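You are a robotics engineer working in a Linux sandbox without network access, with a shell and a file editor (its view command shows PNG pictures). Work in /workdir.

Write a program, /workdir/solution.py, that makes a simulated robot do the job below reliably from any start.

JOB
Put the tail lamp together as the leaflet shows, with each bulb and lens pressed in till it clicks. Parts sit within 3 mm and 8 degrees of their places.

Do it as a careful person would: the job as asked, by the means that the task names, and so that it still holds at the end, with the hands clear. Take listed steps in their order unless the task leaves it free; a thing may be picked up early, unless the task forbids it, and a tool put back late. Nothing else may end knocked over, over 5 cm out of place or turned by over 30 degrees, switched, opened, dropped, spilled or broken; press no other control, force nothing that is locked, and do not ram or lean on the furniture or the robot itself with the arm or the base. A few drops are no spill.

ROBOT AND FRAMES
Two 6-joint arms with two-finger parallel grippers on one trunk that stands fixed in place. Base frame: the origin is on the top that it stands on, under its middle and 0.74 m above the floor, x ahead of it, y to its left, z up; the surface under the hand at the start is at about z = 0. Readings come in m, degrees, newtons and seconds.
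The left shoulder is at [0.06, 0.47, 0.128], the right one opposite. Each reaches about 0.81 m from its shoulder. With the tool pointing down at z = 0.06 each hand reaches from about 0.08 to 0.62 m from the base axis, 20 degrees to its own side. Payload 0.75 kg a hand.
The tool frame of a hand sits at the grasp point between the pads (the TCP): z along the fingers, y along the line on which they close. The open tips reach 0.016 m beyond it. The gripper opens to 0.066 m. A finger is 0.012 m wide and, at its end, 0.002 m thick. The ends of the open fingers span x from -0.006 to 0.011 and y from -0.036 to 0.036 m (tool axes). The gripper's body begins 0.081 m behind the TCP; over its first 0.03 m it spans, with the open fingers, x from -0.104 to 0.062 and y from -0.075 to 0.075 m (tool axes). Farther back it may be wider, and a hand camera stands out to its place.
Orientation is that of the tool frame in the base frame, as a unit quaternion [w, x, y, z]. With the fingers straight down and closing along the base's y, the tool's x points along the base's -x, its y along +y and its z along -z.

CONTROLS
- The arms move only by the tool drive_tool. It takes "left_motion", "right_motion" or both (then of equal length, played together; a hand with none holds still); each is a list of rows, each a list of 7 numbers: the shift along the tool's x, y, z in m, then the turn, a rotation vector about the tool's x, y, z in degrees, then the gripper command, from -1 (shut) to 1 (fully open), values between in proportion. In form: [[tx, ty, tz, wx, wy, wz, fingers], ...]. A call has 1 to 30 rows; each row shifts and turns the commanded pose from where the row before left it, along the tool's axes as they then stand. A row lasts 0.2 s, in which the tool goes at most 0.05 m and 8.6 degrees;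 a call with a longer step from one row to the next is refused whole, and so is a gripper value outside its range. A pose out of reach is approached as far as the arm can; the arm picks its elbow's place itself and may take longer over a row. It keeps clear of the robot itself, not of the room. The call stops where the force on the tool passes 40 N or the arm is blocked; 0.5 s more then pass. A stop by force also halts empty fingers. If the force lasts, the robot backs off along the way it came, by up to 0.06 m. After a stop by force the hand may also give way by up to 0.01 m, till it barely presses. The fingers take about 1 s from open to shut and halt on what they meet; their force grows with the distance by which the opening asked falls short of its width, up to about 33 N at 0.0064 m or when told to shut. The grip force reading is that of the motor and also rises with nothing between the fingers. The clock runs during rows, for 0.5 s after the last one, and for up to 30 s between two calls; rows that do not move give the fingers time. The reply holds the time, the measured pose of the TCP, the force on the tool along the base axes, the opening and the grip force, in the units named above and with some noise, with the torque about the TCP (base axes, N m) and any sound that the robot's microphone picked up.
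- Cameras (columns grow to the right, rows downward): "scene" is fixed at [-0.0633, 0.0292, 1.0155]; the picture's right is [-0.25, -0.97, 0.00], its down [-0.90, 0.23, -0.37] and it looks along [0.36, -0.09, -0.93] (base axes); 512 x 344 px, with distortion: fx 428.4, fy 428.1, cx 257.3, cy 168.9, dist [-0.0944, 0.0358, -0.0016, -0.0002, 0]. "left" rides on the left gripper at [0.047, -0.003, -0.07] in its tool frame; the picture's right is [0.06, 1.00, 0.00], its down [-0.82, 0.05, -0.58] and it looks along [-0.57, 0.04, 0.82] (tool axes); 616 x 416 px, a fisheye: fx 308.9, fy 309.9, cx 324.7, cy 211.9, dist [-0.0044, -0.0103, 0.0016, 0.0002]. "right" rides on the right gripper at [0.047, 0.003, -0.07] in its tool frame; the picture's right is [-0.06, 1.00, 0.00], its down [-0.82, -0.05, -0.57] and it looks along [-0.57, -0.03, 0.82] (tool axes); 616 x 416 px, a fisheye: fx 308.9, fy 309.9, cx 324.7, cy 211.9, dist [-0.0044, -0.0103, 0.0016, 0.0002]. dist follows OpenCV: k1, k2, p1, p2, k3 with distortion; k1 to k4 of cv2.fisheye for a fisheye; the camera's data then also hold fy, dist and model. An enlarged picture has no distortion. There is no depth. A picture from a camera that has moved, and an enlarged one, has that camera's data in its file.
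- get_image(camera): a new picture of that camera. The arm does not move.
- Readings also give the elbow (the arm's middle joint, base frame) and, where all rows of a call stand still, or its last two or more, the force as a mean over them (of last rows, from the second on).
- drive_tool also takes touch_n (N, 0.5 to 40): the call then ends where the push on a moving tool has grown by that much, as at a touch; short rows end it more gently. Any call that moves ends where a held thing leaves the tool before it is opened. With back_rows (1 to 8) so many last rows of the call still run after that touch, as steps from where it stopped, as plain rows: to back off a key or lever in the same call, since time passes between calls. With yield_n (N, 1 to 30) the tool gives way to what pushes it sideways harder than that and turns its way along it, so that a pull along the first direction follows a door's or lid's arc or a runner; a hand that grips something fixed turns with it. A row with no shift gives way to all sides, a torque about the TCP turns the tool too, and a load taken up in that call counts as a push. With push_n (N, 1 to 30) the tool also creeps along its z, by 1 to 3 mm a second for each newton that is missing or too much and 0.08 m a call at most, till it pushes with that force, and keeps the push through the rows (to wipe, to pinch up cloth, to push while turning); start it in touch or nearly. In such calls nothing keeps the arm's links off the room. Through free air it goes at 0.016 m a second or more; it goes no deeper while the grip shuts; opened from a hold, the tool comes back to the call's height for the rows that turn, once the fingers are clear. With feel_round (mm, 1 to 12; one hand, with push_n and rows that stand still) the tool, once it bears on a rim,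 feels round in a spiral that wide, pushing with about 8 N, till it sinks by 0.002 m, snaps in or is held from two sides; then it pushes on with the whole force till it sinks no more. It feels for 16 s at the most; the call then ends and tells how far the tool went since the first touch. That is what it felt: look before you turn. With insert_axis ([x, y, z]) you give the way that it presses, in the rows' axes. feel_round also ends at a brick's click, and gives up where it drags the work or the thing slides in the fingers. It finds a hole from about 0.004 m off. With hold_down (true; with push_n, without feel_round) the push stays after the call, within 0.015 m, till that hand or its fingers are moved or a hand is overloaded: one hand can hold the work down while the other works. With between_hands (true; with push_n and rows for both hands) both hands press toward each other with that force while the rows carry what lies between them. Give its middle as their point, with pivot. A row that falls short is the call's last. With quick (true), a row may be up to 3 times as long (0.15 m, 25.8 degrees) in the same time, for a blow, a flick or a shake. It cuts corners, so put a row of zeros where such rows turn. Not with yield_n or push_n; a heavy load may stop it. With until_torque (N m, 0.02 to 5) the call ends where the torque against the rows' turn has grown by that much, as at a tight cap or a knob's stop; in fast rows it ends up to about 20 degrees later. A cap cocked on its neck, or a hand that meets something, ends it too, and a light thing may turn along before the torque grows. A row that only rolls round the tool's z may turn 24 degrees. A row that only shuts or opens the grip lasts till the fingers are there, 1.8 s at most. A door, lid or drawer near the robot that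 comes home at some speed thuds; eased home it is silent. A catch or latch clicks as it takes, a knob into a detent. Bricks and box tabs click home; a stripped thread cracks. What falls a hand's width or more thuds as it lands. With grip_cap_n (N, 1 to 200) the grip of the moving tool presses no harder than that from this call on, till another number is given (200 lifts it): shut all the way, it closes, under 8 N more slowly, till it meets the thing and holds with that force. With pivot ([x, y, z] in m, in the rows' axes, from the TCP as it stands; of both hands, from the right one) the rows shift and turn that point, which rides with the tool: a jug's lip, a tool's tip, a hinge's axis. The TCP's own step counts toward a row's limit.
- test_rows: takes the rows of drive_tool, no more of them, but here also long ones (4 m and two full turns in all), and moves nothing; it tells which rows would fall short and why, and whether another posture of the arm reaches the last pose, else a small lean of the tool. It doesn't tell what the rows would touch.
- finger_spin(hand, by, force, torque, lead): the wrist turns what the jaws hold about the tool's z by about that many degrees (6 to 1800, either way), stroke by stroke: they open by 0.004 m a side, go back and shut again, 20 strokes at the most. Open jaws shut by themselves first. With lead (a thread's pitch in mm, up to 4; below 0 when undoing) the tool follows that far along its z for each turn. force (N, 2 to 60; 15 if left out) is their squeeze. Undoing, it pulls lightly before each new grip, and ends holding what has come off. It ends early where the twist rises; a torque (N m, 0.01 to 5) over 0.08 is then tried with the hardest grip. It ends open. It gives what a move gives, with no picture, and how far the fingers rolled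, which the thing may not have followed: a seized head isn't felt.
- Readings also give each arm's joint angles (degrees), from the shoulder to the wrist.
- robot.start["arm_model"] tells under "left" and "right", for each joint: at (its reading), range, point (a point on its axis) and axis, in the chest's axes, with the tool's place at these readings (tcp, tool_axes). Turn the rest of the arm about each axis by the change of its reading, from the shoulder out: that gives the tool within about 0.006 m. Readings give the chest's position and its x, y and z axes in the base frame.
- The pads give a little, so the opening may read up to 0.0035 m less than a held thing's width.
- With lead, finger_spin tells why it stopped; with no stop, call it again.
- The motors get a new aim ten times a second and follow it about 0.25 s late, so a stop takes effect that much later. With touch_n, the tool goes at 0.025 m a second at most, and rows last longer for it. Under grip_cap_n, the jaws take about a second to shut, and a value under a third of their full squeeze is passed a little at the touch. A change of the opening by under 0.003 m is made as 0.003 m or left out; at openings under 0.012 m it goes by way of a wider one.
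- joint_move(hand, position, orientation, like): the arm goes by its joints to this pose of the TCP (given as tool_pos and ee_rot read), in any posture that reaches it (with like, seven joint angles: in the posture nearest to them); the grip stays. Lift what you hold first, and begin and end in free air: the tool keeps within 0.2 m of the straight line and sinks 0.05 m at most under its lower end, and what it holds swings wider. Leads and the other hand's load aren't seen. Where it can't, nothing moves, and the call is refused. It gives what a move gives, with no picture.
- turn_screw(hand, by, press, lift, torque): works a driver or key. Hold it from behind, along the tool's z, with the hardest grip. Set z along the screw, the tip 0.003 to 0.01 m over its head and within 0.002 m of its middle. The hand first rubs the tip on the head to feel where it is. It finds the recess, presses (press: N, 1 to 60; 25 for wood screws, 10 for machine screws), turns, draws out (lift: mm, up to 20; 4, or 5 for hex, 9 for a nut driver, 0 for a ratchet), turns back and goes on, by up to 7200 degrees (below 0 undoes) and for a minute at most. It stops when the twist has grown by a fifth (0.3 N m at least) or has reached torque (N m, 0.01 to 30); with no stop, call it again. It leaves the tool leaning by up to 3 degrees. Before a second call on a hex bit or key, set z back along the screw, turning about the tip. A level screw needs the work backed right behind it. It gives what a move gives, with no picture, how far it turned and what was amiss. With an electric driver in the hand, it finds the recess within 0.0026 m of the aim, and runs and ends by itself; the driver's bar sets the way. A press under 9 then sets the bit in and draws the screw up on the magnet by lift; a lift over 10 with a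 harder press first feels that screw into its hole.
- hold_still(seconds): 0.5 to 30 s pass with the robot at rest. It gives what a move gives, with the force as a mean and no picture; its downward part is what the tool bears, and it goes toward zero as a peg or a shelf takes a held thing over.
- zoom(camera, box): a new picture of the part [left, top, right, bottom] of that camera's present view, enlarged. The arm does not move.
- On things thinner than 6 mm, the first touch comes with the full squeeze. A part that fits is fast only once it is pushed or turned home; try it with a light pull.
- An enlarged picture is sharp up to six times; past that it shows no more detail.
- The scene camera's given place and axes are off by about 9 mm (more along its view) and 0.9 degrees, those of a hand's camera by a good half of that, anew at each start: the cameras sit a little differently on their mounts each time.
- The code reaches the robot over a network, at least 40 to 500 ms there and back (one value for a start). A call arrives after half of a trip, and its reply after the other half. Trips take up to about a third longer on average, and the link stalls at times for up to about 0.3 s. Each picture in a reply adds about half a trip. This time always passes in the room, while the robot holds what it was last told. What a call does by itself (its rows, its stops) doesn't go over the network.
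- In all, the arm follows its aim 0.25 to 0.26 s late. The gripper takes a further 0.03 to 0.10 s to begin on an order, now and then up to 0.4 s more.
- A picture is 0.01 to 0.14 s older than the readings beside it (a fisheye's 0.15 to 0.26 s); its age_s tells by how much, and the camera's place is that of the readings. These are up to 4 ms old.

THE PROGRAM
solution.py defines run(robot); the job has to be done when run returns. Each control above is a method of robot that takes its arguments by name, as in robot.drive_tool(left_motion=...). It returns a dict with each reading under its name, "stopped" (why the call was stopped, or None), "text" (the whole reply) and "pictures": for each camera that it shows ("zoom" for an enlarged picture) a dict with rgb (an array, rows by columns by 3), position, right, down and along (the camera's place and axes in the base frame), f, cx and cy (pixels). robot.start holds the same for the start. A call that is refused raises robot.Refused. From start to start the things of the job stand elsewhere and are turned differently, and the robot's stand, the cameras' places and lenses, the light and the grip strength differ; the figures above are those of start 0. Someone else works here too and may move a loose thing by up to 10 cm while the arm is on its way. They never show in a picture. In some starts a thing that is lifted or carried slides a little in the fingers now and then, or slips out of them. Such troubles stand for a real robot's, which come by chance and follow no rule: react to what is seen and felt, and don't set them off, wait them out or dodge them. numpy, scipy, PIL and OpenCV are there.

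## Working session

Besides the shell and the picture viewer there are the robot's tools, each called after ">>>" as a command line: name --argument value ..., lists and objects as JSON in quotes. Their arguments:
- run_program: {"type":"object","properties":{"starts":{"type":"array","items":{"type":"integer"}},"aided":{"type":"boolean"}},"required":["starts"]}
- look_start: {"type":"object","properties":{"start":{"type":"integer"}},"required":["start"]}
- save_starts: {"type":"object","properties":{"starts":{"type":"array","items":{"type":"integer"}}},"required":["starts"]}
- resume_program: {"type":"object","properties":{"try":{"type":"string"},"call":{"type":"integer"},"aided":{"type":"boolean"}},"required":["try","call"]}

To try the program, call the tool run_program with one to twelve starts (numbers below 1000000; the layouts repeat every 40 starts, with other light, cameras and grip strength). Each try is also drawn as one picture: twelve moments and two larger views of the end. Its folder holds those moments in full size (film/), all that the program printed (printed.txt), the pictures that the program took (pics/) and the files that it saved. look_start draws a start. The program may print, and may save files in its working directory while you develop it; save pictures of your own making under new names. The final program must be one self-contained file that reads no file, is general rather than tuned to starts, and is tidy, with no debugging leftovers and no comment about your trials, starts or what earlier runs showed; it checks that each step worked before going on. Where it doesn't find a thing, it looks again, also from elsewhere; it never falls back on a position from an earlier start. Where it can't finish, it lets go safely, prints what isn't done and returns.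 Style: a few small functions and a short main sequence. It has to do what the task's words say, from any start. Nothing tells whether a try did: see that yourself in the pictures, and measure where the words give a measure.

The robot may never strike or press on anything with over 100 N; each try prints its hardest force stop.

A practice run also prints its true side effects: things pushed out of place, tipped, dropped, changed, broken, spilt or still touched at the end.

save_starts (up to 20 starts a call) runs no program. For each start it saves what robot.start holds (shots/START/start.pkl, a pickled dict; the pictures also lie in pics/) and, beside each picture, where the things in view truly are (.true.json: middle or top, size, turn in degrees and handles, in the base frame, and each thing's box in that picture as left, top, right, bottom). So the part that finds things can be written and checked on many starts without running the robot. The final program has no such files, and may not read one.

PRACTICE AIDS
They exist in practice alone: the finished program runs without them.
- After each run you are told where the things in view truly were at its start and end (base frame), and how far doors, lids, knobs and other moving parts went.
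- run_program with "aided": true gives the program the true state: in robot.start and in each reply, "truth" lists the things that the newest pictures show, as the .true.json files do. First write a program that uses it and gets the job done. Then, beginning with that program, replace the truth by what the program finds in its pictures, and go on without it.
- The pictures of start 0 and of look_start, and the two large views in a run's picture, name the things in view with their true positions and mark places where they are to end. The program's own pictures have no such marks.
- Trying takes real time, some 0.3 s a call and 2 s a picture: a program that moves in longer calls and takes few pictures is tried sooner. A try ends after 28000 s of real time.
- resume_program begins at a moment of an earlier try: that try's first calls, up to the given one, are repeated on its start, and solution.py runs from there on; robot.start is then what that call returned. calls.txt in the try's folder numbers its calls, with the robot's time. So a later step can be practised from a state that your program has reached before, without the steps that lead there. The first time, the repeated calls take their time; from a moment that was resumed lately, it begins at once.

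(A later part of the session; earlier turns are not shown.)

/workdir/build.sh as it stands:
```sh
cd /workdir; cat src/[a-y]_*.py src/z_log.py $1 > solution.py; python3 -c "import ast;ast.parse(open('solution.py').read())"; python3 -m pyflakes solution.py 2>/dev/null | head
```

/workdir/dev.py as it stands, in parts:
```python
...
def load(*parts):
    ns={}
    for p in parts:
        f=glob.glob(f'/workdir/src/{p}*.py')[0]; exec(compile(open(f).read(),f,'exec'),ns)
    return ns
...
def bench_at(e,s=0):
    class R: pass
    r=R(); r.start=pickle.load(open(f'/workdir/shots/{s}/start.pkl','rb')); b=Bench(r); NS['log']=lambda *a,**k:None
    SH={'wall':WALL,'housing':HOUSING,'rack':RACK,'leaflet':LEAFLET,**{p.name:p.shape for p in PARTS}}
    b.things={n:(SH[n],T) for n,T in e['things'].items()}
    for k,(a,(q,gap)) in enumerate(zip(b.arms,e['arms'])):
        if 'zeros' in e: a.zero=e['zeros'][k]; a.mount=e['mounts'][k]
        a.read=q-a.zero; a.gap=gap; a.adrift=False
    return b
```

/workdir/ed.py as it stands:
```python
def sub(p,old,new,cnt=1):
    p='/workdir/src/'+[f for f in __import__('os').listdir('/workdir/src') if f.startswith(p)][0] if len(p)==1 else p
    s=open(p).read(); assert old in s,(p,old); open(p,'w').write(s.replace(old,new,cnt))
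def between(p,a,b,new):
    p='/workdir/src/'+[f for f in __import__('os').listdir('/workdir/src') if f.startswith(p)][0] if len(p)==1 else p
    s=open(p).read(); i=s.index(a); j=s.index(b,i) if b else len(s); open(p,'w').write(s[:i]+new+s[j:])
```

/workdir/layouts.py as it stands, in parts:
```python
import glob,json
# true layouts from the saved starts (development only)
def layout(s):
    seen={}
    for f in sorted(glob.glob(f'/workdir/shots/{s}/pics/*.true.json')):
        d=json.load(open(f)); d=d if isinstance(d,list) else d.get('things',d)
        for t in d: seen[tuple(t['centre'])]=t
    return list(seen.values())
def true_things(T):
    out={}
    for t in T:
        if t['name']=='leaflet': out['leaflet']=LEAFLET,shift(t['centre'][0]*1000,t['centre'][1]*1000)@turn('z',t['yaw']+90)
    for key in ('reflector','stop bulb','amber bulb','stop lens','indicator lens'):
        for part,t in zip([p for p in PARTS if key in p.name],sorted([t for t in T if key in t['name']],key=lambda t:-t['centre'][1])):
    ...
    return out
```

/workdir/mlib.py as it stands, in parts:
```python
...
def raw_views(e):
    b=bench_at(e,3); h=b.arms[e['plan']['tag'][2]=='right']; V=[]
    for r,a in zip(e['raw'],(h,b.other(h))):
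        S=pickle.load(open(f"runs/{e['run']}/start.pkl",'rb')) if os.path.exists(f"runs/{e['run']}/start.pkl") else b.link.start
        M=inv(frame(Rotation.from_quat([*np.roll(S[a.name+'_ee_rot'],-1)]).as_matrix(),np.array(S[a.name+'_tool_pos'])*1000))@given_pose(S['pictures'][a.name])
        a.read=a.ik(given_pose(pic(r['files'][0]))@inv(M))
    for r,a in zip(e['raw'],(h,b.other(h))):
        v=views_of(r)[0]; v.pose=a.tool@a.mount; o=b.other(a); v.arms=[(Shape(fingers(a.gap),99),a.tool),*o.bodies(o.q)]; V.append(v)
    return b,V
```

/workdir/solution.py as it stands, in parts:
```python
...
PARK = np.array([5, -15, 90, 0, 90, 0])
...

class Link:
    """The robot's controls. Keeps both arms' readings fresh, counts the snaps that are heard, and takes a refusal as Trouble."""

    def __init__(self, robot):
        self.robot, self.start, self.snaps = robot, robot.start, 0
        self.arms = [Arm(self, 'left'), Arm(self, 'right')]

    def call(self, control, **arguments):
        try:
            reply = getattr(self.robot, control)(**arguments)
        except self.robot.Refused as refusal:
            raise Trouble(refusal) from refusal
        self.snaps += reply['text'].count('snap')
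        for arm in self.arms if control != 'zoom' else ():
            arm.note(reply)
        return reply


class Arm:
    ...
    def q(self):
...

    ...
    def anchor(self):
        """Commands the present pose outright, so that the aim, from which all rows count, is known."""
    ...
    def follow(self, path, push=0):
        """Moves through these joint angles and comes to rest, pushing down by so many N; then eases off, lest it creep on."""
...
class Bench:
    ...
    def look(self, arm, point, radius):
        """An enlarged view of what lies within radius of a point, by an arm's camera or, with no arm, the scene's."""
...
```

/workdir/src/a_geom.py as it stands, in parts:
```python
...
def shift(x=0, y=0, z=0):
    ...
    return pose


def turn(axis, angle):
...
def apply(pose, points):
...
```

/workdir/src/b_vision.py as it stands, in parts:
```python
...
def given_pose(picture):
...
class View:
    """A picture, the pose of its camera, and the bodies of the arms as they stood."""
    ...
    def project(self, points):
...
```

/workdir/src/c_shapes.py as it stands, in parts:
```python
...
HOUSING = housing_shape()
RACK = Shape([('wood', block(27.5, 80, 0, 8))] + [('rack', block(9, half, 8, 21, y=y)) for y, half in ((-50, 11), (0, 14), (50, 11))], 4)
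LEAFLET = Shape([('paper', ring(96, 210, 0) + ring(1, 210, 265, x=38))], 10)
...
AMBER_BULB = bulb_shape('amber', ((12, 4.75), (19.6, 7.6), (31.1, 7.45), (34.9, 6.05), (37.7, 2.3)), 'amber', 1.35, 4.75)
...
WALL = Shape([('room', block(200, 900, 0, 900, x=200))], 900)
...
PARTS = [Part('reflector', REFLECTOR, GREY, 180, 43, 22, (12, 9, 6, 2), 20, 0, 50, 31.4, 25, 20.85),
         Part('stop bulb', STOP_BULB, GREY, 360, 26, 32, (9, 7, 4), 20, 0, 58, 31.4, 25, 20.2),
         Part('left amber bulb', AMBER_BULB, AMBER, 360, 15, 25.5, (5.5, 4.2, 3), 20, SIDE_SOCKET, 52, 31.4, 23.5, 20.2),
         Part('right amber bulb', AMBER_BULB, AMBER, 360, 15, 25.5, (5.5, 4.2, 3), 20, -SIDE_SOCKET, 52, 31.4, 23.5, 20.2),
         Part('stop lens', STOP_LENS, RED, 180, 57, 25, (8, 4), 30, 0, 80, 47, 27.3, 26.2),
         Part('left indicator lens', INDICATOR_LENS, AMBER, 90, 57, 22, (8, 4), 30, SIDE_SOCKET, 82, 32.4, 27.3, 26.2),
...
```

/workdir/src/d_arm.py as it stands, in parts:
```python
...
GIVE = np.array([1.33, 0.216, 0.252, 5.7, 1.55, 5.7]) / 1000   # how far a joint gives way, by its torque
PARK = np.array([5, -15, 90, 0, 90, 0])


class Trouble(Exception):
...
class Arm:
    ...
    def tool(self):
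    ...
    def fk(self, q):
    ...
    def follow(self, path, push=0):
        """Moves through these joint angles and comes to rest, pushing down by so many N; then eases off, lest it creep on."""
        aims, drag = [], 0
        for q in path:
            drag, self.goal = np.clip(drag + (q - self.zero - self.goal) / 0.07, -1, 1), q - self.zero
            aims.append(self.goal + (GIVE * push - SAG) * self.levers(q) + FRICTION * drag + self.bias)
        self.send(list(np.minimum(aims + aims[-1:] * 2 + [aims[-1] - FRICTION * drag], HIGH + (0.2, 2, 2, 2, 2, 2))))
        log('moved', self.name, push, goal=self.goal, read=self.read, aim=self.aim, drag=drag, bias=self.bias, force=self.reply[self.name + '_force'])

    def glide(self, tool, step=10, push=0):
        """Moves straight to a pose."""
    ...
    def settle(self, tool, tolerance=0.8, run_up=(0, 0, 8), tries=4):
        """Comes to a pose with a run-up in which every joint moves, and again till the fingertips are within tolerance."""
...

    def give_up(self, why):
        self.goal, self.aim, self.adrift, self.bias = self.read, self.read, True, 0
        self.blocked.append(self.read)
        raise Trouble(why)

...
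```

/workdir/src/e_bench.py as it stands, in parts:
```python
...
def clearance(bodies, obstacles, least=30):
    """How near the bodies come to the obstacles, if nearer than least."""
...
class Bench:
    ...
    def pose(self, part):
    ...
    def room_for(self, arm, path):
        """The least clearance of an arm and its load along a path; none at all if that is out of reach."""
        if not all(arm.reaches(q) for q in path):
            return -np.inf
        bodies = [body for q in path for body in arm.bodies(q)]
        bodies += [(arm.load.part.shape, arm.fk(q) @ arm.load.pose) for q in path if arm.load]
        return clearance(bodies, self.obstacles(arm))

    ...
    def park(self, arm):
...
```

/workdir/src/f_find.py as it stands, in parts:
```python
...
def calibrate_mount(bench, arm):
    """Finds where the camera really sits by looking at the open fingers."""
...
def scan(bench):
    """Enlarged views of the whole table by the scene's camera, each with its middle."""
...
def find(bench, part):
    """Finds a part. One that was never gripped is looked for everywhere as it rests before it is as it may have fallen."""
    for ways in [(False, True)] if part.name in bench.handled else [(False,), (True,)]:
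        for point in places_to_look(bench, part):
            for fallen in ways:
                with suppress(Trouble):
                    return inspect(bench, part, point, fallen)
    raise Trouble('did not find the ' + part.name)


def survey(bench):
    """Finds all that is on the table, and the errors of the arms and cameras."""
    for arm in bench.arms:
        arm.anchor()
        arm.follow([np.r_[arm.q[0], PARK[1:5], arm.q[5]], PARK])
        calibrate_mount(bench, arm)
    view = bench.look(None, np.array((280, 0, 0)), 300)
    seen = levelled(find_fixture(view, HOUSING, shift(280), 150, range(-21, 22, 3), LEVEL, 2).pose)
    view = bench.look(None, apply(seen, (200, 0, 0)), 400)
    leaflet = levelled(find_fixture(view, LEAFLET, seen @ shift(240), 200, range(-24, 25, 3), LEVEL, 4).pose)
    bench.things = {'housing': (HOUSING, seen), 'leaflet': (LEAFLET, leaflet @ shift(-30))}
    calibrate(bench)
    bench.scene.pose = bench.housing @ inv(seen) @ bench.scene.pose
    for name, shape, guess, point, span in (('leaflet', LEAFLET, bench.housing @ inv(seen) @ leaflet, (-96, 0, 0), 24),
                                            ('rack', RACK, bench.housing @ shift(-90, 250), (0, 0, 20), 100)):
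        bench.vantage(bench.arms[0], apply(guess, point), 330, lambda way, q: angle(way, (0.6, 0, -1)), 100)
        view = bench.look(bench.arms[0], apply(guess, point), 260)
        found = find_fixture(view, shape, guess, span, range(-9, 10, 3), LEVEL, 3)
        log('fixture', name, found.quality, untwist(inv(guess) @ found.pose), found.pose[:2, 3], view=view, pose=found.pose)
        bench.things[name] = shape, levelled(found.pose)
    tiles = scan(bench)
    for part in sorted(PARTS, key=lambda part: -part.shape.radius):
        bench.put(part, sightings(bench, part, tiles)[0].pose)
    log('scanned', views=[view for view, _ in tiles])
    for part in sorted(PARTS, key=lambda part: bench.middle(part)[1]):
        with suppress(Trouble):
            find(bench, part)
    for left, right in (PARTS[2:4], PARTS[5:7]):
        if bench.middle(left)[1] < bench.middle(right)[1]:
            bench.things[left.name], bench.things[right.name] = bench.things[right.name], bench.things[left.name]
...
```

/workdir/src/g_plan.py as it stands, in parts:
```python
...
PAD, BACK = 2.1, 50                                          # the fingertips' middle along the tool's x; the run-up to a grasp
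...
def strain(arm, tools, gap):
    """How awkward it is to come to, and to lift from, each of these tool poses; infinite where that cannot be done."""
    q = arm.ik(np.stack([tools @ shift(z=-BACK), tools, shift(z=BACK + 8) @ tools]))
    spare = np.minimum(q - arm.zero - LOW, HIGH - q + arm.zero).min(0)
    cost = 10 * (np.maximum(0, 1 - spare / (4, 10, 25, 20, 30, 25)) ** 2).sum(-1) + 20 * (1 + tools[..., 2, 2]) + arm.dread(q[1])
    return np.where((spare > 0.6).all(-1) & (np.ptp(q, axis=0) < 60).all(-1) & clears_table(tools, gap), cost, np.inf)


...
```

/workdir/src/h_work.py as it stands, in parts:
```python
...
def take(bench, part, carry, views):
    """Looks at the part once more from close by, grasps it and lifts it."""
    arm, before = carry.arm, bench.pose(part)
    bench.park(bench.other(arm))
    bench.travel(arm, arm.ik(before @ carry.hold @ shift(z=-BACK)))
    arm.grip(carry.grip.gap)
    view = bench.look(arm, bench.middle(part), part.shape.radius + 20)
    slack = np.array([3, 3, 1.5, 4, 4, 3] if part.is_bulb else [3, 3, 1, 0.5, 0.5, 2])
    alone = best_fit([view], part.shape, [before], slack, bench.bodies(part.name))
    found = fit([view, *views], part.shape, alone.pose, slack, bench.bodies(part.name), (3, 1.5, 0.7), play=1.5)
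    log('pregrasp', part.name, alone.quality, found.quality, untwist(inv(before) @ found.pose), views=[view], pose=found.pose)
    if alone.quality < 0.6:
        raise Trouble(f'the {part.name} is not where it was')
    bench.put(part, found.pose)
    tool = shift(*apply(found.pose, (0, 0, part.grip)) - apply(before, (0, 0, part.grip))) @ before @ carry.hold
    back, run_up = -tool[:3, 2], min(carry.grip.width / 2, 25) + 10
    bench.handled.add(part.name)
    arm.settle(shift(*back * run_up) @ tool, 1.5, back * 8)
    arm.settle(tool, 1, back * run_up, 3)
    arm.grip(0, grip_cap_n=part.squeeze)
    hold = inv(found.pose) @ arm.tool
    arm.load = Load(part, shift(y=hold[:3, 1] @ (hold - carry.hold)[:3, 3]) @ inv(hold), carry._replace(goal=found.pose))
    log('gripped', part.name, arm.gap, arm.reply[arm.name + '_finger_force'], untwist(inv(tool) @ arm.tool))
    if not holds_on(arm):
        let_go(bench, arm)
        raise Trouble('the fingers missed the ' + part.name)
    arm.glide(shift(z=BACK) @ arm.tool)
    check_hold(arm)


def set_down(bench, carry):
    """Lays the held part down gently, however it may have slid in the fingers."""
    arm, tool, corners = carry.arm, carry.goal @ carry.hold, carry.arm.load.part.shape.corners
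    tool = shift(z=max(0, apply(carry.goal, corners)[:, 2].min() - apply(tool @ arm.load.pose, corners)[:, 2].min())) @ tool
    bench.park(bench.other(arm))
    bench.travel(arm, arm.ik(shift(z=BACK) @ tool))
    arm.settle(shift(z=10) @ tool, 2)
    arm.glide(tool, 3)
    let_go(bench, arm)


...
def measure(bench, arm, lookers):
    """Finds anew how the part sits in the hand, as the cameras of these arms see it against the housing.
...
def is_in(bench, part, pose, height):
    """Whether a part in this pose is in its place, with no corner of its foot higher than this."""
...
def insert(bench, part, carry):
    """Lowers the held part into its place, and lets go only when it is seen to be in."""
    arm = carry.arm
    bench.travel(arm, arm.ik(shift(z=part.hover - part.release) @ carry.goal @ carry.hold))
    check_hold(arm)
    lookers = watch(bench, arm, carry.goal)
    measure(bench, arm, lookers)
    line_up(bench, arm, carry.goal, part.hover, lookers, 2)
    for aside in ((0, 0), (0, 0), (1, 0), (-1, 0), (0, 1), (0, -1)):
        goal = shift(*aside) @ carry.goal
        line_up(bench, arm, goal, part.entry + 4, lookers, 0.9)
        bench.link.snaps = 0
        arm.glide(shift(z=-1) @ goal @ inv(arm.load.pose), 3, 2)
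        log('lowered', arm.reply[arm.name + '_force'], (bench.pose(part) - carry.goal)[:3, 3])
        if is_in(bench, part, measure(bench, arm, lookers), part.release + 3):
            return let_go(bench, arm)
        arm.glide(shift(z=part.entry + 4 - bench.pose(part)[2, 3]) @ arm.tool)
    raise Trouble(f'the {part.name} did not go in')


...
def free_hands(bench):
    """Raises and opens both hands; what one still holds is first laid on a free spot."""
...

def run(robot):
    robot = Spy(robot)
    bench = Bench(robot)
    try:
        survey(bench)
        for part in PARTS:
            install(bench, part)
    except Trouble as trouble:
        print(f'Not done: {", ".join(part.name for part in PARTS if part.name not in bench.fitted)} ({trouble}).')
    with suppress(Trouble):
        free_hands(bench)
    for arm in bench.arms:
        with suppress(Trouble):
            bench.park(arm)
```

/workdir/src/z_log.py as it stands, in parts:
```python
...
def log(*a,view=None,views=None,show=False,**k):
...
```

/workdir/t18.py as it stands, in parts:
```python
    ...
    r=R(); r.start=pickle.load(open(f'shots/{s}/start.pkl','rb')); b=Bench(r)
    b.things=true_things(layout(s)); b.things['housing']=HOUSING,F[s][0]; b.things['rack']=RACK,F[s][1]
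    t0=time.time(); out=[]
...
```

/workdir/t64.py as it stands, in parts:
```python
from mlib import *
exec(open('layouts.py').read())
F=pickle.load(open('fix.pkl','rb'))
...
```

```bash
cd /workdir && python3 - <<'E'
from ed import *
# arm
sub('d','''        log('moved', self.name''','''        if not push and not self.adrift and norm((self.tool - self.fk(path[-1]))[:3, 3]) > 18:
            self.give_up('something is in the way')
        log('moved', self.name''')
sub('d','''    def give_up(self, why):''','''    def lower(self, tool, height):
        """Comes down on a pose from this height, step by step, till it is there or is held up."""
        self.settle(shift(z=height) @ tool, 2)
        error = self.tool[2, 3] - tool[2, 3] - height
        for left in range(height - 4, -1, -4):
            self.glide(shift(z=left - error) @ tool, 2)
            if self.tool[2, 3] - tool[2, 3] > left + 4:
                break

    def give_up(self, why):''')
sub('d','''PARK = np.array([5, -15, 90, 0, 90, 0])
''','''PARK = np.array([5, -15, 90, 0, 90, 0])
SLIDE = 18                                                   # room left under a held part, which may slide in the fingers
''')
sub('e','''        bodies += [(arm.load.part.shape, arm.fk(q) @ arm.load.pose) for q in path if arm.load]''',
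'''        bodies += [(arm.load.part.shape, shift(z=z) @ arm.fk(q) @ arm.load.pose) for q in path if arm.load for z in (0, -SLIDE / 2)]''')
# wall
sub('f',"""    bench.things = {'housing': (HOUSING, seen), 'leaflet': (LEAFLET, leaflet @ shift(-30))}""",
"""    bench.things = {'housing': (HOUSING, seen), 'leaflet': (LEAFLET, leaflet @ shift(-30)), 'wall': (WALL, shift(leaflet[0, 3] + 70))}""")
sub('f',"""    tiles = scan(bench)
    for part in sorted(PARTS, key=lambda part: -part""","""    bench.things['wall'] = WALL, shift(bench.things['leaflet'][1][0, 3] + 90)
    tiles = scan(bench)
    for part in sorted(PARTS, key=lambda part: -part""")
sub('g',"shift(z=BACK + 8) @ tools","shift(z=BACK + SLIDE + 6) @ tools")
sub('h',"alone.quality < 0.6:","alone.quality < 0.65:")
sub('h','''    arm.settle(shift(z=10) @ tool, 2)
    arm.glide(tool, 3)
''','''    arm.lower(tool, 28)
''')
sub('h',"shift(z=part.hover - part.release) @ carry.goal @ carry.hold","shift(z=part.hover + SLIDE - part.release) @ carry.goal @ carry.hold")
sub('h','''    for aside in ((0, 0), (0, 0), (1, 0), (-1, 0), (0, 1), (0, -1)):
        goal = shift(*aside) @ carry.goal
''','''    for x, y, roll in ((0, 0, 0), (0, 0, 0), (1, 0, 4), (-1, 0, -4), (0, 1, -8), (0, -1, 8)):
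        goal = shift(x, y) @ carry.goal @ turn('z', roll * part.is_bulb)
''')
sub('h','''        if is_in(bench, part, measure(bench, arm, lookers), part.release + 3):
''','''        went_down = bench.pose(part)[2, 3] < part.release + 4
        if is_in(bench, part, measure(bench, arm, lookers), part.release + 3.5) and went_down or bench.link.snaps:
''')
sub('h','''    with suppress(Trouble):
        free_hands(bench)
    for arm in bench.arms:
        with suppress(Trouble):
            bench.park(arm)
''','''    retire(bench)
''')
sub('h','''def run(robot):''','''def retire(bench):
    """Leaves both hands empty and clear of the work."""
    for _ in range(4):
        with suppress(Trouble):
            free_hands(bench)
            for arm in bench.arms:
                bench.park(arm)
            return


def run(robot):''')
E
sed -i "s/b.things\['rack'\]=RACK,F\[s\]\[1\]/b.things['rack']=RACK,F[s][1]; b.things['wall']=WALL,shift(b.things['leaflet'][1][0,3]+90)/" t18.py
sh build.sh; (OMP_NUM_THREADS=1 OPENBLAS_NUM_THREADS=1 python3 t18.py $(seq 0 19) > a.txt 2>&1 &) ; OMP_NUM_THREADS=1 OPENBLAS_NUM_THREADS=1 timeout 570 python3 t18.py $(seq 20 39) > b.txt 2>&1; cat a.txt b.txt
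```

```text
0 l0>0:2 | l30>60:21 | l[21]0>0:39 l40>50:19 | l[48]0>0:38 r35>55:19 | r5>5:0 | r25>25:5 | r0>0:0 20
1 l0>0:2 | l35>55:19 | l40>50:18 | l10>10:30 r35>55:19 | r10>10:1 | l25>25:5 | r0>0:0 10
2 l0>0:3 | l50>40:19 | l0>0:27 l40>50:19 | l5>5:29 r35>55:19 | r5>5:0 | r20>20:11 | r0>0:0 14
3 l5>5:3 | l26>65:34 | l40>50:20 | l0>0:30 l55>35:20 | r[66]11>11:11 r5>5:0 | r10>10:1 | r10>10:2 19
4 l0>0:3 | l0>0:27 r30>60:21 | l0>0:29 l35>55:21 | l40>50:28 | r0>0:0 | r35>35:9 | r10>10:1 18
5 l0>0:2 | l[56]12>10:48 l30>60:19 | l20>70:20 | l0>0:29 r35>55:19 | r10>10:1 | r25>25:8 | r15>15:1 20
6 l15>15:5 | l35>55:19 | l35>55:19 | l40>50:20 | l40>40:14 | r25>25:5 | r0>0:0 7
7 l0>0:2 | r25>65:20 | l10>10:31 l35>55:19 | l31>32:55 l40>50:19 | r0>0:0 | r[66]44>44:27 r10>10:1 | r5>5:2 15
8 l5>5:4 | l30>60:19 | l35>55:26 | l[48]0>0:38 r35>55:19 | r25>25:4 | r[66]15>15:7 l5>5:0 | r0>0:0 16
9 l0>0:3 | r25>65:20 | l25>65:21 | l7>7:35 l55>35:20 | r0>0:0 | r[66]35>35:14 r10>10:1 | r0>0:0 16
10 l0>0:2 | l40>50:24 | l14>6:172 l40>50:19 | r40>50:20 | r10>10:1 | r[66]45>45:26 l0>0:0 | r20>20:3 12
11 l0>0:2 | l17>17:35 l45>45:19 | l30>60:19 | l10>10:32 r40>50:19 | r5>5:0 | r25>25:4 | r0>0:0 17
12 l[14]30>30:20 l0>0:2 | l35>55:25 | r0>0:28 l35>55:19 | r10>10:1 | r30>30:6 | r0>0:0 15
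13 l0>0:2 | l10>10:29 l25>65:20 | l20>70:22 | l14>16:244 l40>50:19 | l25>25:5 | l5>5:0 | r5>5:0 21
14 l0>0:2 | l5>5:26 l35>55:19 | l45>45:20 | l0>0:29 r35>55:19 | r10>10:1 | r30>30:7 | r10>10:1 19
15 l10>10:5 | r36>36:50 r35>55:20 | l25>25:40 l30>60:22 | r20>20:38 r40>50:21 | r0>0:0 | r35>35:16 | r10>10:2 19
16 l0>0:2 | r30>60:20 | l20>70:25 | l5>21:37 l40>50:19 | r5>5:0 | r25>25:4 | r5>5:1 10
17 l55>55:29 | l[56]12>10:44 l30>60:21 | l40>50:20 | l13>32:167 r40>50:19 | r0>0:0 | r20>20:2 | r10>10:2 19
18 l35>35:13 | l25>65:22 | l21>70:26 | l0>0:27 r35>55:19 | r5>5:0 | r25>25:6 | r0>0:0 11
20 l0>0:2 | l35>55:19 | l25>65:21 | l0>0:28 r35>55:19 | r10>10:1 | r25>25:11 | r0>0:0 13
21 l[14]35>35:24 l0>0:2 | l30>60:19 | l35>55:22 | l[48]5>5:245 r40>50:19 | r10>10:1 | r30>30:9 | r0>0:0 16
22 l15>15:5 | l25>65:24 | l30>60:21 | r0>0:30 r40>50:21 | r55>55:20 | r5>5:0 | r0>0:0 12
23 l40>40:18 | r25>65:22 | l15>15:34 l35>55:19 | l10>22:40 l40>50:19 | r0>0:0 | r15>15:1 | r0>0:0 13
24 l0>0:2 | l25>65:24 | l40>50:18 | l0>0:28 r35>55:19 | r10>10:1 | r30>30:7 | r[66]31>31:14 r0>0:0 16
25 l0>0:2 | l0>0:24 l50>40:19 | l30>60:19 | l50>40:20 | r[66]16>16:19 r5>5:0 | r25>25:4 | r0>0:0 17
26 l0>0:2 | l[56]35>15:45 r40>50:19 | l35>55:22 | r0>0:29 r35>55:21 | r0>0:0 | r30>30:6 | r0>0:0 17
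27 l20>20:7 | way to take | l0>0:31 l40>50:22 | l26>26:51 l50>40:25 | r20>20:5 | l0>0:0 | r10>10:1 14
28 l0>0:2 | l35>55:20 | l50>40:19 | l0>20:35 r40>50:19 | r10>10:1 | l30>30:5 | r5>5:1 10
29 l0>0:3 | l35>55:22 | l30>60:19 | r0>20:35 r40>50:19 | r0>0:0 | r10>10:1 | r20>20:3 10
30 l0>0:2 | l[56]25>25:43 l55>35:20 | l25>65:22 | r15>15:31 r35>55:19 | r0>0:0 | r[66]45>45:18 r15>15:1 | r45>45:14 22
31 l10>10:6 | l5>5:25 l55>35:21 | l[48]20>3:49 l40>50:19 | r0>0:32 r40>50:22 | r0>0:0 | r40>40:20 | r0>0:0 21
32 l0>0:2 | l24>24:48 l55>35:19 | l35>55:18 | l40>50:21 | r0>0:0 | r20>20:2 | r0>0:0 13
33 l0>0:2 | l0>0:24 l35>55:19 | l20>70:23 | l0>0:29 r35>55:19 | r10>10:1 | l15>15:1 | r45>45:21 20
34 l0>0:2 | l30>60:20 | l15>15:205 l35>55:19 | way to take | r0>0:0 | r15>15:2 | r15>15:1 18
35 l0>0:2 | l25>65:22 | l[48]15>5:43 l40>50:19 | l45>45:29 | r0>0:0 | r20>20:3 | r20>20:3 13
36 l0>0:5 | l25>65:20 | l5>5:30 l40>50:19 | l40>50:20 | r10>10:1 | l10>10:1 | r10>10:1 11
37 l0>0:2 | l55>35:19 | l5>5:30 l40>50:19 | l5>5:30 r35>55:20 | r10>10:1 | r30>30:7 | r0>0:0 13
38 l0>0:2 | l25>65:23 | l[48]30>30:49 l40>50:19 | l55>35:19 | r5>5:0 | r25>25:4 | r0>0:0 11
39 l0>0:2 | l0>0:25 l55>35:20 | l14>6:43 l40>50:19 | l1>0:26 l55>35:20 | r0>0:0 | r[66]35>35:13 r15>15:2 | r0>0:0 25
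```

```bash
cd /workdir && cat > t67.py <<'E'
from mlib import *
exec(open('layouts.py').read())
F=pickle.load(open('fix.pkl','rb')); ims=[]
for s in map(int,sys.argv[1:]):
    T=true_things(layout(s)); T['housing']=HOUSING,F[s][0]; T['rack']=RACK,F[s][1]
    p=pickle.load(open(f'shots/{s}/start.pkl','rb'))['pictures']['scene']; v=View(p,given_pose(p))
    for n in ('left amber bulb','right amber bulb'):
        if n not in T: continue
        c=apply(T[n][1],AMBER_BULB.middle); print(s,n,c.round(),{k:round(float(clearance([T[n]],[b])),1) for k,b in T.items() if k!=n and clearance([T[n]],[b])<30})
        x,y=v.project(c); ims.append(cv2.warpAffine((255*(v.rgb[...,::-1]/255)**.7).astype(np.uint8),np.array([[4,0,150-4*x],[0,4,150-4*y]]),(300,300),flags=cv2.INTER_CUBIC)); cv2.putText(ims[-1],f'{s} {n[0]}',(5,20),0,.6,(255,255,255),2)
while len(ims)%5: ims.append(0*ims[0])
cv2.imwrite('v/a.png',np.vstack([np.hstack(ims[i:i+5]) for i in range(0,len(ims),5)]))
E
python3 t67.py 34 10 13 17 21
```

```text
34 left amber bulb [271. 116.  18.] {'housing': -2.4}
34 right amber bulb [321.  44.  13.] {'housing': -4.5}
10 left amber bulb [265. 356.   8.] {'rack': -4.0}
10 right amber bulb [193.  60.   8.] {}
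13 left amber bulb [316. 221.   8.] {'reflector': 21.7}
13 right amber bulb [254.  37.  10.] {'housing': -4.6}
17 left amber bulb [315. 293.   8.] {}
17 right amber bulb [160. 229.  11.] {'rack': -2.1}
21 left amber bulb [231. 356.  15.] {'stop bulb': 27.0, 'rack': -0.4}
21 right amber bulb [280. 246.   7.] {'rack': -3.9}
```

View /workdir/v/a.png

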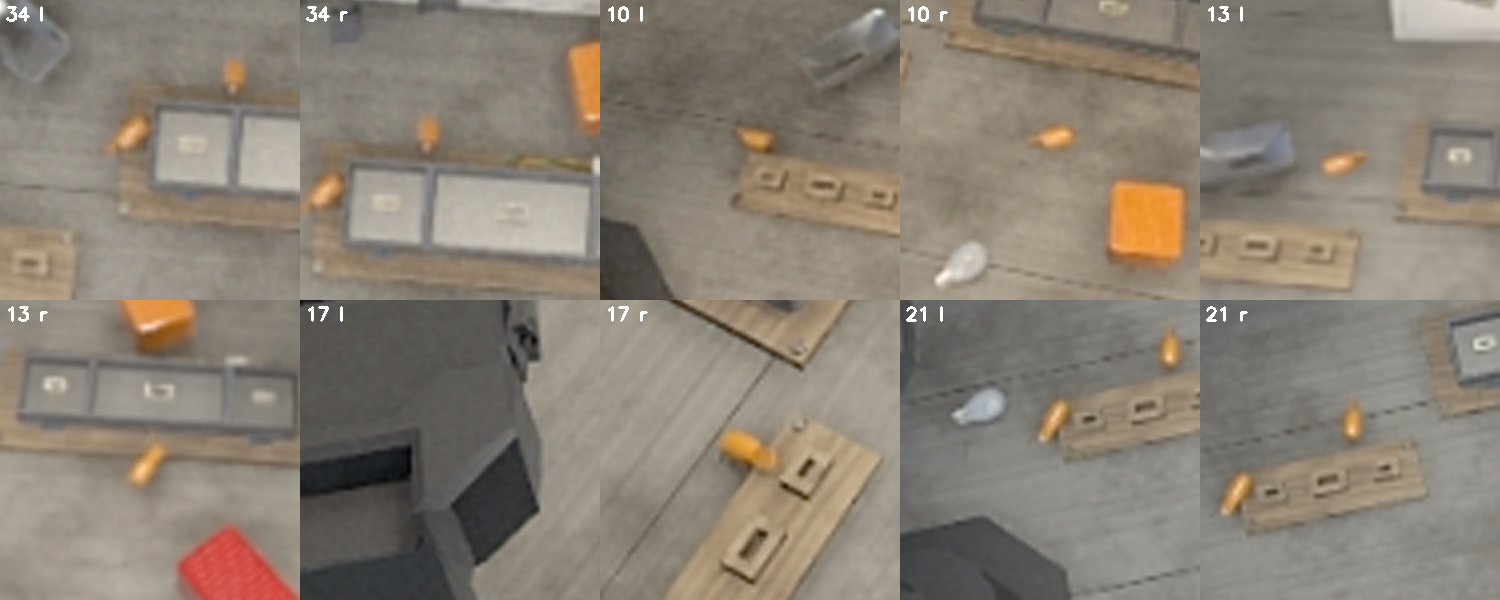

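```bash
cd /workdir && python3 - <<'E'
from ed import *
sub('d','''class Link:''','''def persist(step, bench):
    """Takes a step, and after a mishap takes it anew, four times at most."""
    for _ in range(3):
        with suppress(Trouble):
            return step(bench)
    return step(bench)


class Link:''')
between('f','def survey(bench):',"    view = bench.look(None, np.array((280, 0, 0)), 300)",'''def unfold(bench):
    """Takes both arms up and out of the scene camera's view."""
    for arm in bench.arms:
        arm.anchor()
        arm.follow([np.r_[arm.q[0], PARK[1:5], arm.q[5]], PARK])
        calibrate_mount(bench, arm)


def find_fixtures(bench):
    """Finds the housing, the leaflet with the wall behind it and the rack, and the errors of the arms and cameras."""
    for arm in bench.arms:
        bench.park(arm)
''')
sub('f',"""    tiles = scan(bench)
    for part in sorted(PARTS, key=lambda part: -part""",'''

def find_parts(bench):
    """Finds where the parts lie; of two that are alike, the one farther left is for the left place."""
    tiles = scan(bench)
    for part in sorted(PARTS, key=lambda part: -part''')
between('h','def retire(bench):','def run(robot):','''def retire(bench):
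    """Leaves both hands empty and clear of the work."""
    free_hands(bench)
    for arm in bench.arms:
        bench.park(arm)


''')
sub('h','''        survey(bench)
''','''        for step in (unfold, find_fixtures, find_parts):
            persist(step, bench)
''')
sub('h','''    retire(bench)
''','''    with suppress(Trouble):
        persist(retire, bench)
''')
E
sh build.sh; python3 - <<'E'
import ast,builtins
src=open('/workdir/solution.py').read(); t=ast.parse(src)
import symtable
def walk(s):
    yield s
    for c in s.get_children(): yield from walk(c)
top=symtable.symtable(src,'s','exec'); G={x.get_name() for x in top.get_symbols() if x.is_assigned() or x.is_imported() or x.is_namespace()}
print({x.get_name() for s in walk(top) for x in s.get_symbols() if x.is_global() and x.is_referenced()}-G-set(dir(builtins)))
E
sed -n '/^def unfold/,/^# ---/p' src/f_find.py; cp -r src old/src_034
```

```text
set()
def unfold(bench):
    """Takes both arms up and out of the scene camera's view."""
    for arm in bench.arms:
        arm.anchor()
        arm.follow([np.r_[arm.q[0], PARK[1:5], arm.q[5]], PARK])
        calibrate_mount(bench, arm)


def find_fixtures(bench):
    """Finds the housing, the leaflet with the wall behind it and the rack, and the errors of the arms and cameras."""
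    for arm in bench.arms:
        bench.park(arm)
    view = bench.look(None, np.array((280, 0, 0)), 300)
    seen = levelled(find_fixture(view, HOUSING, shift(280), 150, range(-21, 22, 3), LEVEL, 2).pose)
    view = bench.look(None, apply(seen, (200, 0, 0)), 400)
    leaflet = levelled(find_fixture(view, LEAFLET, seen @ shift(240), 200, range(-24, 25, 3), LEVEL, 4).pose)
    bench.things = {'housing': (HOUSING, seen), 'leaflet': (LEAFLET, leaflet @ shift(-30)), 'wall': (WALL, shift(leaflet[0, 3] + 70))}
    calibrate(bench)
    bench.scene.pose = bench.housing @ inv(seen) @ bench.scene.pose
    for name, shape, guess, point, span in (('leaflet', LEAFLET, bench.housing @ inv(seen) @ leaflet, (-96, 0, 0), 24),
                                            ('rack', RACK, bench.housing @ shift(-90, 250), (0, 0, 20), 100)):
        bench.vantage(bench.arms[0], apply(guess, point), 330, lambda way, q: angle(way, (0.6, 0, -1)), 100)
        view = bench.look(bench.arms[0], apply(guess, point), 260)
        found = find_fixture(view, shape, guess, span, range(-9, 10, 3), LEVEL, 3)
        log('fixture', name, found.quality, untwist(inv(guess) @ found.pose), found.pose[:2, 3], view=view, pose=found.pose)
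        bench.things[name] = shape, levelled(found.pose)
    bench.things['wall'] = WALL, shift(bench.things['leaflet'][1][0, 3] + 90)


def find_parts(bench):
    """Finds where the parts lie; of two that are alike, the one farther left is for the left place."""
    tiles = scan(bench)
    for part in sorted(PARTS, key=lambda part: -part.shape.radius):
        bench.put(part, sightings(bench, part, tiles)[0].pose)
    log('scanned', views=[view for view, _ in tiles])
    for part in sorted(PARTS, key=lambda part: bench.middle(part)[1]):
        with suppress(Trouble):
            find(bench, part)
    for left, right in (PARTS[2:4], PARTS[5:7]):
        if bench.middle(left)[1] < bench.middle(right)[1]:
            bench.things[left.name], bench.things[right.name] = bench.things[right.name], bench.things[left.name]
    log('surveyed')
```

>>> run_program --starts '[32,33,34,35,36,37,38,39,26,14,10,21]' --aided true

```text
start 32: the program ran to its end; ended at 1027 s after 457 calls; force stops 0; side effects: none; picture: runs/034_start32/film.png
truly, at the start (base frame, m): lamp reflector middle [0.273, 0.212, 0.013], turned -71.0 degrees; stop bulb middle [0.071, 0.185, 0.013], turned -45.0 degrees; amber bulb middle [0.074, 0.246, 0.008], turned 134.0 degrees; amber bulb middle [0.365, 0.26, 0.008], turned -154.0 degrees; stop lens middle [0.458, -0.352, 0.023], turned 19.0 degrees; indicator lens middle [0.243, -0.217, 0.02], turned 48.0 degrees; indicator lens middle [0.372, -0.155, 0.02], turned 77.0 degrees; leaflet middle [0.524, -0.041, 0.133], turned -91.0 degrees
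truly, at the end (base frame, m): lamp reflector middle [0.265, -0.019, 0.033], turned -90.0 degrees; amber bulb middle [0.265, -0.108, 0.039], turned 91.0 degrees; stop lens middle [0.265, -0.02, 0.049], turned 90.0 degrees; indicator lens middle [0.265, -0.108, 0.046], turned 90.0 degrees; indicator lens middle [0.265, 0.068, 0.046], turned 90.0 degrees

start 33: the program ran to its end; ended at 1181 s after 500 calls; force stops 0; side effects: none; picture: runs/034_start33/film.png
truly, at the start (base frame, m): lamp reflector middle [0.364, 0.36, 0.013], turned 176.0 degrees; stop bulb middle [0.201, 0.043, 0.013], turned 60.0 degrees; amber bulb middle [0.381, 0.045, 0.007], turned 8.0 degrees; amber bulb middle [0.335, 0.284, 0.008], turned -53.0 degrees; stop lens middle [0.429, -0.3, 0.023], turned 131.0 degrees; indicator lens middle [0.174, -0.065, 0.02], turned -169.0 degrees; indicator lens middle [0.105, -0.198, 0.02], turned -114.0 degrees; leaflet middle [0.58, 0.143, 0.133], turned -90.0 degrees
truly, at the end (base frame, m): lamp reflector middle [0.315, 0.03, 0.033], turned 89.0 degrees; stop bulb middle [0.315, 0.03, 0.043], turned 90.0 degrees; amber bulb middle [0.315, -0.058, 0.039], turned 90.0 degrees; amber bulb middle [0.315, 0.118, 0.039], turned 90.0 degrees; stop lens middle [0.315, 0.03, 0.049], turned -90.0 degrees; indicator lens middle [0.315, 0.118, 0.046], turned 90.0 degrees; indicator lens middle [0.315, -0.058, 0.046], turned -90.0 degrees; leaflet middle [0.58, 0.143, 0.133], turned -90.0 degrees

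start 34: the program ran to its end; ended at 1956 s after 741 calls; force stops 1, the hardest at 45 N; side effects: none; picture: runs/034_start34/film.png
truly, at the start (base frame, m): lamp reflector middle [0.348, 0.21, 0.013], turned 51.0 degrees; stop bulb middle [0.046, 0.281, 0.013], turned 168.0 degrees; amber bulb middle [0.321, 0.044, 0.013], turned -25.0 degrees; amber bulb middle [0.271, 0.116, 0.018], turned 135.0 degrees; stop lens middle [0.28, -0.239, 0.023], turned -33.0 degrees; indicator lens middle [0.367, -0.085, 0.02], turned 105.0 degrees; indicator lens middle [0.113, -0.201, 0.02], turned -140.0 degrees; leaflet middle [0.524, -0.02, 0.133], turned -90.0 degrees
truly, at the end (base frame, m): lamp reflector middle [0.264, -0.02, 0.033], turned -91.0 degrees; amber bulb middle [0.265, -0.108, 0.039], turned 90.0 degrees; amber bulb middle [0.265, 0.068, 0.039], turned 89.0 degrees; stop lens middle [0.265, -0.02, 0.049], turned -90.0 degrees; indicator lens middle [0.265, 0.068, 0.046], turned 90.0 degrees; indicator lens middle [0.265, -0.108, 0.046], turned 90.0 degrees

start 35: the program ran to its end; ended at 844 s after 348 calls; force stops 12, the hardest at 54 N; side effects: none; picture: runs/034_start35/film.png
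truly, at the start (base frame, m): lamp reflector middle [0.232, 0.256, 0.013], turned -110.0 degrees; stop bulb middle [0.305, 0.127, 0.013], turned 96.0 degrees; amber bulb middle [0.074, 0.197, 0.007], turned 170.0 degrees; amber bulb middle [0.108, 0.305, 0.016], turned 81.0 degrees; stop lens middle [0.271, -0.328, 0.023], turned -163.0 degrees; indicator lens middle [0.273, -0.23, 0.02], turned -85.0 degrees; indicator lens middle [0.098, -0.285, 0.02], turned -123.0 degrees; leaflet middle [0.477, -0.088, 0.133], turned -88.0 degrees
truly, at the end (base frame, m): lamp reflector middle [0.215, 0.03, 0.033], turned 89.0 degrees; stop bulb middle [0.215, 0.03, 0.043], turned 91.0 degrees; amber bulb middle [0.074, 0.197, 0.007], turned 170.0 degrees; amber bulb middle [0.108, 0.305, 0.016], turned 81.0 degrees; stop lens middle [0.271, -0.328, 0.023], turned -163.0 degrees; indicator lens middle [0.273, -0.23, 0.02], turned -85.0 degrees; indicator lens middle [0.098, -0.285, 0.02], turned -123.0 degrees; leaflet middle [0.477, -0.088, 0.133], turned -88.0 degrees
Not done: left amber bulb, right amber bulb, stop lens, left indicator lens, right indicator lens (could not put the left amber bulb in).

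start 36: the program ran to its end; ended at 1163 s after 450 calls; force stops 0; side effects: none; picture: runs/034_start36/film.png
truly, at the start (base frame, m): lamp reflector middle [0.308, 0.212, 0.013], turned -1.0 degrees; stop bulb middle [0.165, 0.075, 0.013], turned -163.0 degrees; amber bulb middle [0.118, 0.28, 0.008], turned 147.0 degrees; amber bulb middle [0.231, 0.396, 0.008], turned -36.0 degrees; stop lens middle [0.414, -0.131, 0.023], turned -70.0 degrees; indicator lens middle [0.408, 0.02, 0.02], turned -7.0 degrees; indicator lens middle [0.161, -0.071, 0.02], turned -35.0 degrees; leaflet middle [0.574, 0.03, 0.133], turned -90.0 degrees
truly, at the end (base frame, m): lamp reflector middle [0.316, 0.03, 0.033], turned -90.0 degrees; stop bulb middle [0.315, 0.03, 0.043], turned 90.0 degrees; amber bulb middle [0.315, -0.058, 0.039], turned 90.0 degrees; amber bulb middle [0.315, 0.118, 0.039], turned 90.0 degrees; stop lens middle [0.315, 0.03, 0.049], turned 90.0 degrees; indicator lens middle [0.315, 0.118, 0.046], turned -90.0 degrees; indicator lens middle [0.315, -0.058, 0.046], turned 90.0 degrees

start 37: the program ran to its end; ended at 1114 s after 482 calls; force stops 0; side effects: none; picture: runs/034_start37/film.png
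truly, at the start (base frame, m): lamp reflector middle [0.336, 0.35, 0.013], turned 93.0 degrees; stop bulb middle [0.377, 0.252, 0.013], turned -68.0 degrees; amber bulb middle [0.415, 0.031, 0.007], turned -56.0 degrees; amber bulb middle [0.157, 0.322, 0.008], turned -21.0 degrees; stop lens middle [0.323, -0.307, 0.023], turned -134.0 degrees; indicator lens middle [0.405, -0.143, 0.02], turned 121.0 degrees; indicator lens middle [0.148, -0.139, 0.02], turned 144.0 degrees; leaflet middle [0.573, 0.08, 0.133], turned -92.0 degrees
truly, at the end (base frame, m): lamp reflector middle [0.315, 0.03, 0.033], turned 90.0 degrees; stop bulb middle [0.315, 0.03, 0.043], turned 90.0 degrees; amber bulb middle [0.315, -0.058, 0.039], turned -89.0 degrees; amber bulb middle [0.315, 0.118, 0.039], turned 90.0 degrees; stop lens middle [0.315, 0.03, 0.049], turned -90.0 degrees; indicator lens middle [0.315, -0.058, 0.046], turned 90.0 degrees; indicator lens middle [0.315, 0.118, 0.046], turned 90.0 degrees

start 38: the program ran to its end; ended at 1200 s after 526 calls; force stops 0; side effects: none; picture: runs/034_start38/film.png
truly, at the start (base frame, m): lamp reflector middle [0.348, 0.333, 0.013], turned 176.0 degrees; stop bulb middle [0.329, 0.196, 0.013], turned -58.0 degrees; amber bulb middle [0.266, 0.263, 0.008], turned -123.0 degrees; amber bulb middle [0.022, 0.272, 0.008], turned -80.0 degrees; stop lens middle [0.341, -0.298, 0.023], turned 74.0 degrees; indicator lens middle [0.308, -0.158, 0.02], turned 90.0 degrees; indicator lens middle [0.164, -0.21, 0.02], turned -55.0 degrees; leaflet middle [0.483, 0.068, 0.133], turned -93.0 degrees
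truly, at the end (base frame, m): lamp reflector middle [0.265, 0.03, 0.033], turned 90.0 degrees; stop bulb middle [0.265, 0.03, 0.043], turned 90.0 degrees; amber bulb middle [0.265, -0.058, 0.039], turned 90.0 degrees; stop lens middle [0.265, 0.03, 0.049], turned -90.0 degrees; indicator lens middle [0.265, 0.118, 0.046], turned -90.0 degrees; indicator lens middle [0.265, -0.058, 0.046], turned -90.0 degrees

start 39: the program ran to its end; ended at 1130 s after 504 calls; force stops 0; side effects: none; picture: runs/034_start39/film.png
truly, at the start (base frame, m): lamp reflector middle [0.349, 0.221, 0.013], turned -31.0 degrees; stop bulb middle [0.372, 0.098, 0.013], turned -138.0 degrees; amber bulb middle [0.189, 0.149, 0.015], turned 47.0 degrees; amber bulb middle [0.081, 0.311, 0.008], turned 51.0 degrees; stop lens middle [0.34, -0.339, 0.023], turned 21.0 degrees; indicator lens middle [0.054, -0.116, 0.02], turned 89.0 degrees; indicator lens middle [0.222, -0.271, 0.02], turned 124.0 degrees; leaflet middle [0.518, -0.061, 0.133], turned -92.0 degrees
truly, at the end (base frame, m): lamp reflector middle [0.265, -0.02, 0.033], turned -90.0 degrees; stop bulb middle [0.265, -0.02, 0.043], turned 91.0 degrees; amber bulb middle [0.265, -0.108, 0.039], turned -90.0 degrees; stop lens middle [0.265, -0.02, 0.049], turned 90.0 degrees; indicator lens middle [0.265, 0.068, 0.046], turned 90.0 degrees; indicator lens middle [0.265, -0.108, 0.046], turned 90.0 degrees

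start 26: the program ran to its end; ended at 930 s after 330 calls; force stops 0; side effects: none; picture: runs/034_start26/film.png
truly, at the start (base frame, m): lamp reflector middle [0.318, 0.236, 0.013], turned 9.0 degrees; stop bulb middle [0.048, 0.112, 0.013], turned -67.0 degrees; amber bulb middle [0.342, -0.016, 0.008], turned 89.0 degrees; amber bulb middle [0.117, 0.144, 0.008], turned 139.0 degrees; stop lens middle [0.315, -0.329, 0.023], turned 79.0 degrees; indicator lens middle [0.235, -0.195, 0.02], turned -68.0 degrees; indicator lens middle [0.073, -0.153, 0.02], turned -157.0 degrees; leaflet middle [0.478, -0.024, 0.133], turned -91.0 degrees
truly, at the end (base frame, m): lamp reflector middle [0.215, 0.03, 0.033], turned -90.0 degrees; stop bulb middle [0.334, 0.105, 0.013], turned 0.0 degrees; amber bulb middle [0.342, -0.016, 0.008], turned 89.0 degrees; amber bulb middle [0.117, 0.144, 0.008], turned 139.0 degrees; stop lens middle [0.315, -0.329, 0.023], turned 79.0 degrees; indicator lens middle [0.235, -0.195, 0.02], turned -68.0 degrees; indicator lens middle [0.073, -0.153, 0.02], turned -157.0 degrees
Not done: stop bulb, left amber bulb, right amber bulb, stop lens, left indicator lens, right indicator lens (could not put the stop bulb in).

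start 14: the program ran to its end; ended at 1164 s after 505 calls; force stops 0; side effects: none; picture: runs/034_start14/film.png
truly, at the start (base frame, m): lamp reflector middle [0.136, 0.246, 0.013], turned -64.0 degrees; stop bulb middle [0.169, 0.085, 0.013], turned -59.0 degrees; amber bulb middle [0.409, 0.057, 0.008], turned 3.0 degrees; amber bulb middle [0.307, 0.218, 0.008], turned -74.0 degrees; stop lens middle [0.298, -0.222, 0.023], turned 143.0 degrees; indicator lens middle [0.433, -0.318, 0.02], turned -78.0 degrees; indicator lens middle [0.166, -0.335, 0.02], turned -154.0 degrees; leaflet middle [0.562, 0.103, 0.133], turned -95.0 degrees
truly, at the end (base frame, m): lamp reflector middle [0.315, 0.03, 0.033], turned -90.0 degrees; stop bulb middle [0.315, 0.03, 0.043], turned 89.0 degrees; amber bulb middle [0.315, -0.058, 0.039], turned -90.0 degrees; amber bulb middle [0.315, 0.118, 0.039], turned 89.0 degrees; stop lens middle [0.315, 0.03, 0.049], turned -90.0 degrees; indicator lens middle [0.315, 0.118, 0.046], turned -90.0 degrees; indicator lens middle [0.315, -0.058, 0.046], turned 90.0 degrees; leaflet middle [0.562, 0.103, 0.133], turned -95.0 degrees

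start 10: the program ran to its end; ended at 1104 s after 493 calls; force stops 0; side effects: none; picture: runs/034_start10/film.png
truly, at the start (base frame, m): lamp reflector middle [0.37, 0.295, 0.013], turned -40.0 degrees; stop bulb middle [0.072, 0.106, 0.013], turned 152.0 degrees; amber bulb middle [0.193, 0.06, 0.008], turned 114.0 degrees; amber bulb middle [0.265, 0.356, 0.008], turned 80.0 degrees; stop lens middle [0.337, -0.192, 0.023], turned 29.0 degrees; indicator lens middle [0.128, -0.025, 0.02], turned -85.0 degrees; indicator lens middle [0.056, -0.264, 0.02], turned -178.0 degrees; leaflet middle [0.576, 0.111, 0.133], turned -92.0 degrees
truly, at the end (base frame, m): lamp reflector middle [0.315, 0.03, 0.033], turned -90.0 degrees; stop bulb middle [0.315, 0.03, 0.043], turned 90.0 degrees; amber bulb middle [0.315, -0.058, 0.039], turned -89.0 degrees; amber bulb middle [0.315, 0.118, 0.039], turned 90.0 degrees; stop lens middle [0.315, 0.03, 0.049], turned 90.0 degrees; indicator lens middle [0.315, 0.118, 0.046], turned -90.0 degrees; indicator lens middle [0.315, -0.058, 0.046], turned 90.0 degrees; leaflet middle [0.576, 0.111, 0.133], turned -92.0 degrees

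start 21: the program ran to its end; ended at 1142 s after 476 calls; force stops 0; side effects: none; picture: runs/034_start21/film.png
truly, at the start (base frame, m): lamp reflector middle [0.013, 0.169, 0.013], turned 106.0 degrees; stop bulb middle [0.259, 0.417, 0.013], turned 115.0 degrees; amber bulb middle [0.28, 0.246, 0.007], turned 77.0 degrees; amber bulb middle [0.231, 0.356, 0.015], turned 50.0 degrees; stop lens middle [0.384, -0.205, 0.023], turned -138.0 degrees; indicator lens middle [0.172, -0.053, 0.02], turned -82.0 degrees; indicator lens middle [0.167, -0.146, 0.02], turned -119.0 degrees; leaflet middle [0.567, 0.019, 0.133], turned -89.0 degrees
truly, at the end (base frame, m): stop bulb middle [0.315, 0.03, 0.043], turned 90.0 degrees; amber bulb middle [0.315, -0.058, 0.039], turned 90.0 degrees; amber bulb middle [0.315, 0.118, 0.039], turned 90.0 degrees; stop lens middle [0.315, 0.03, 0.049], turned 90.0 degrees; indicator lens middle [0.315, 0.118, 0.046], turned -90.0 degrees; indicator lens middle [0.315, -0.058, 0.046], turned 90.0 degrees
```

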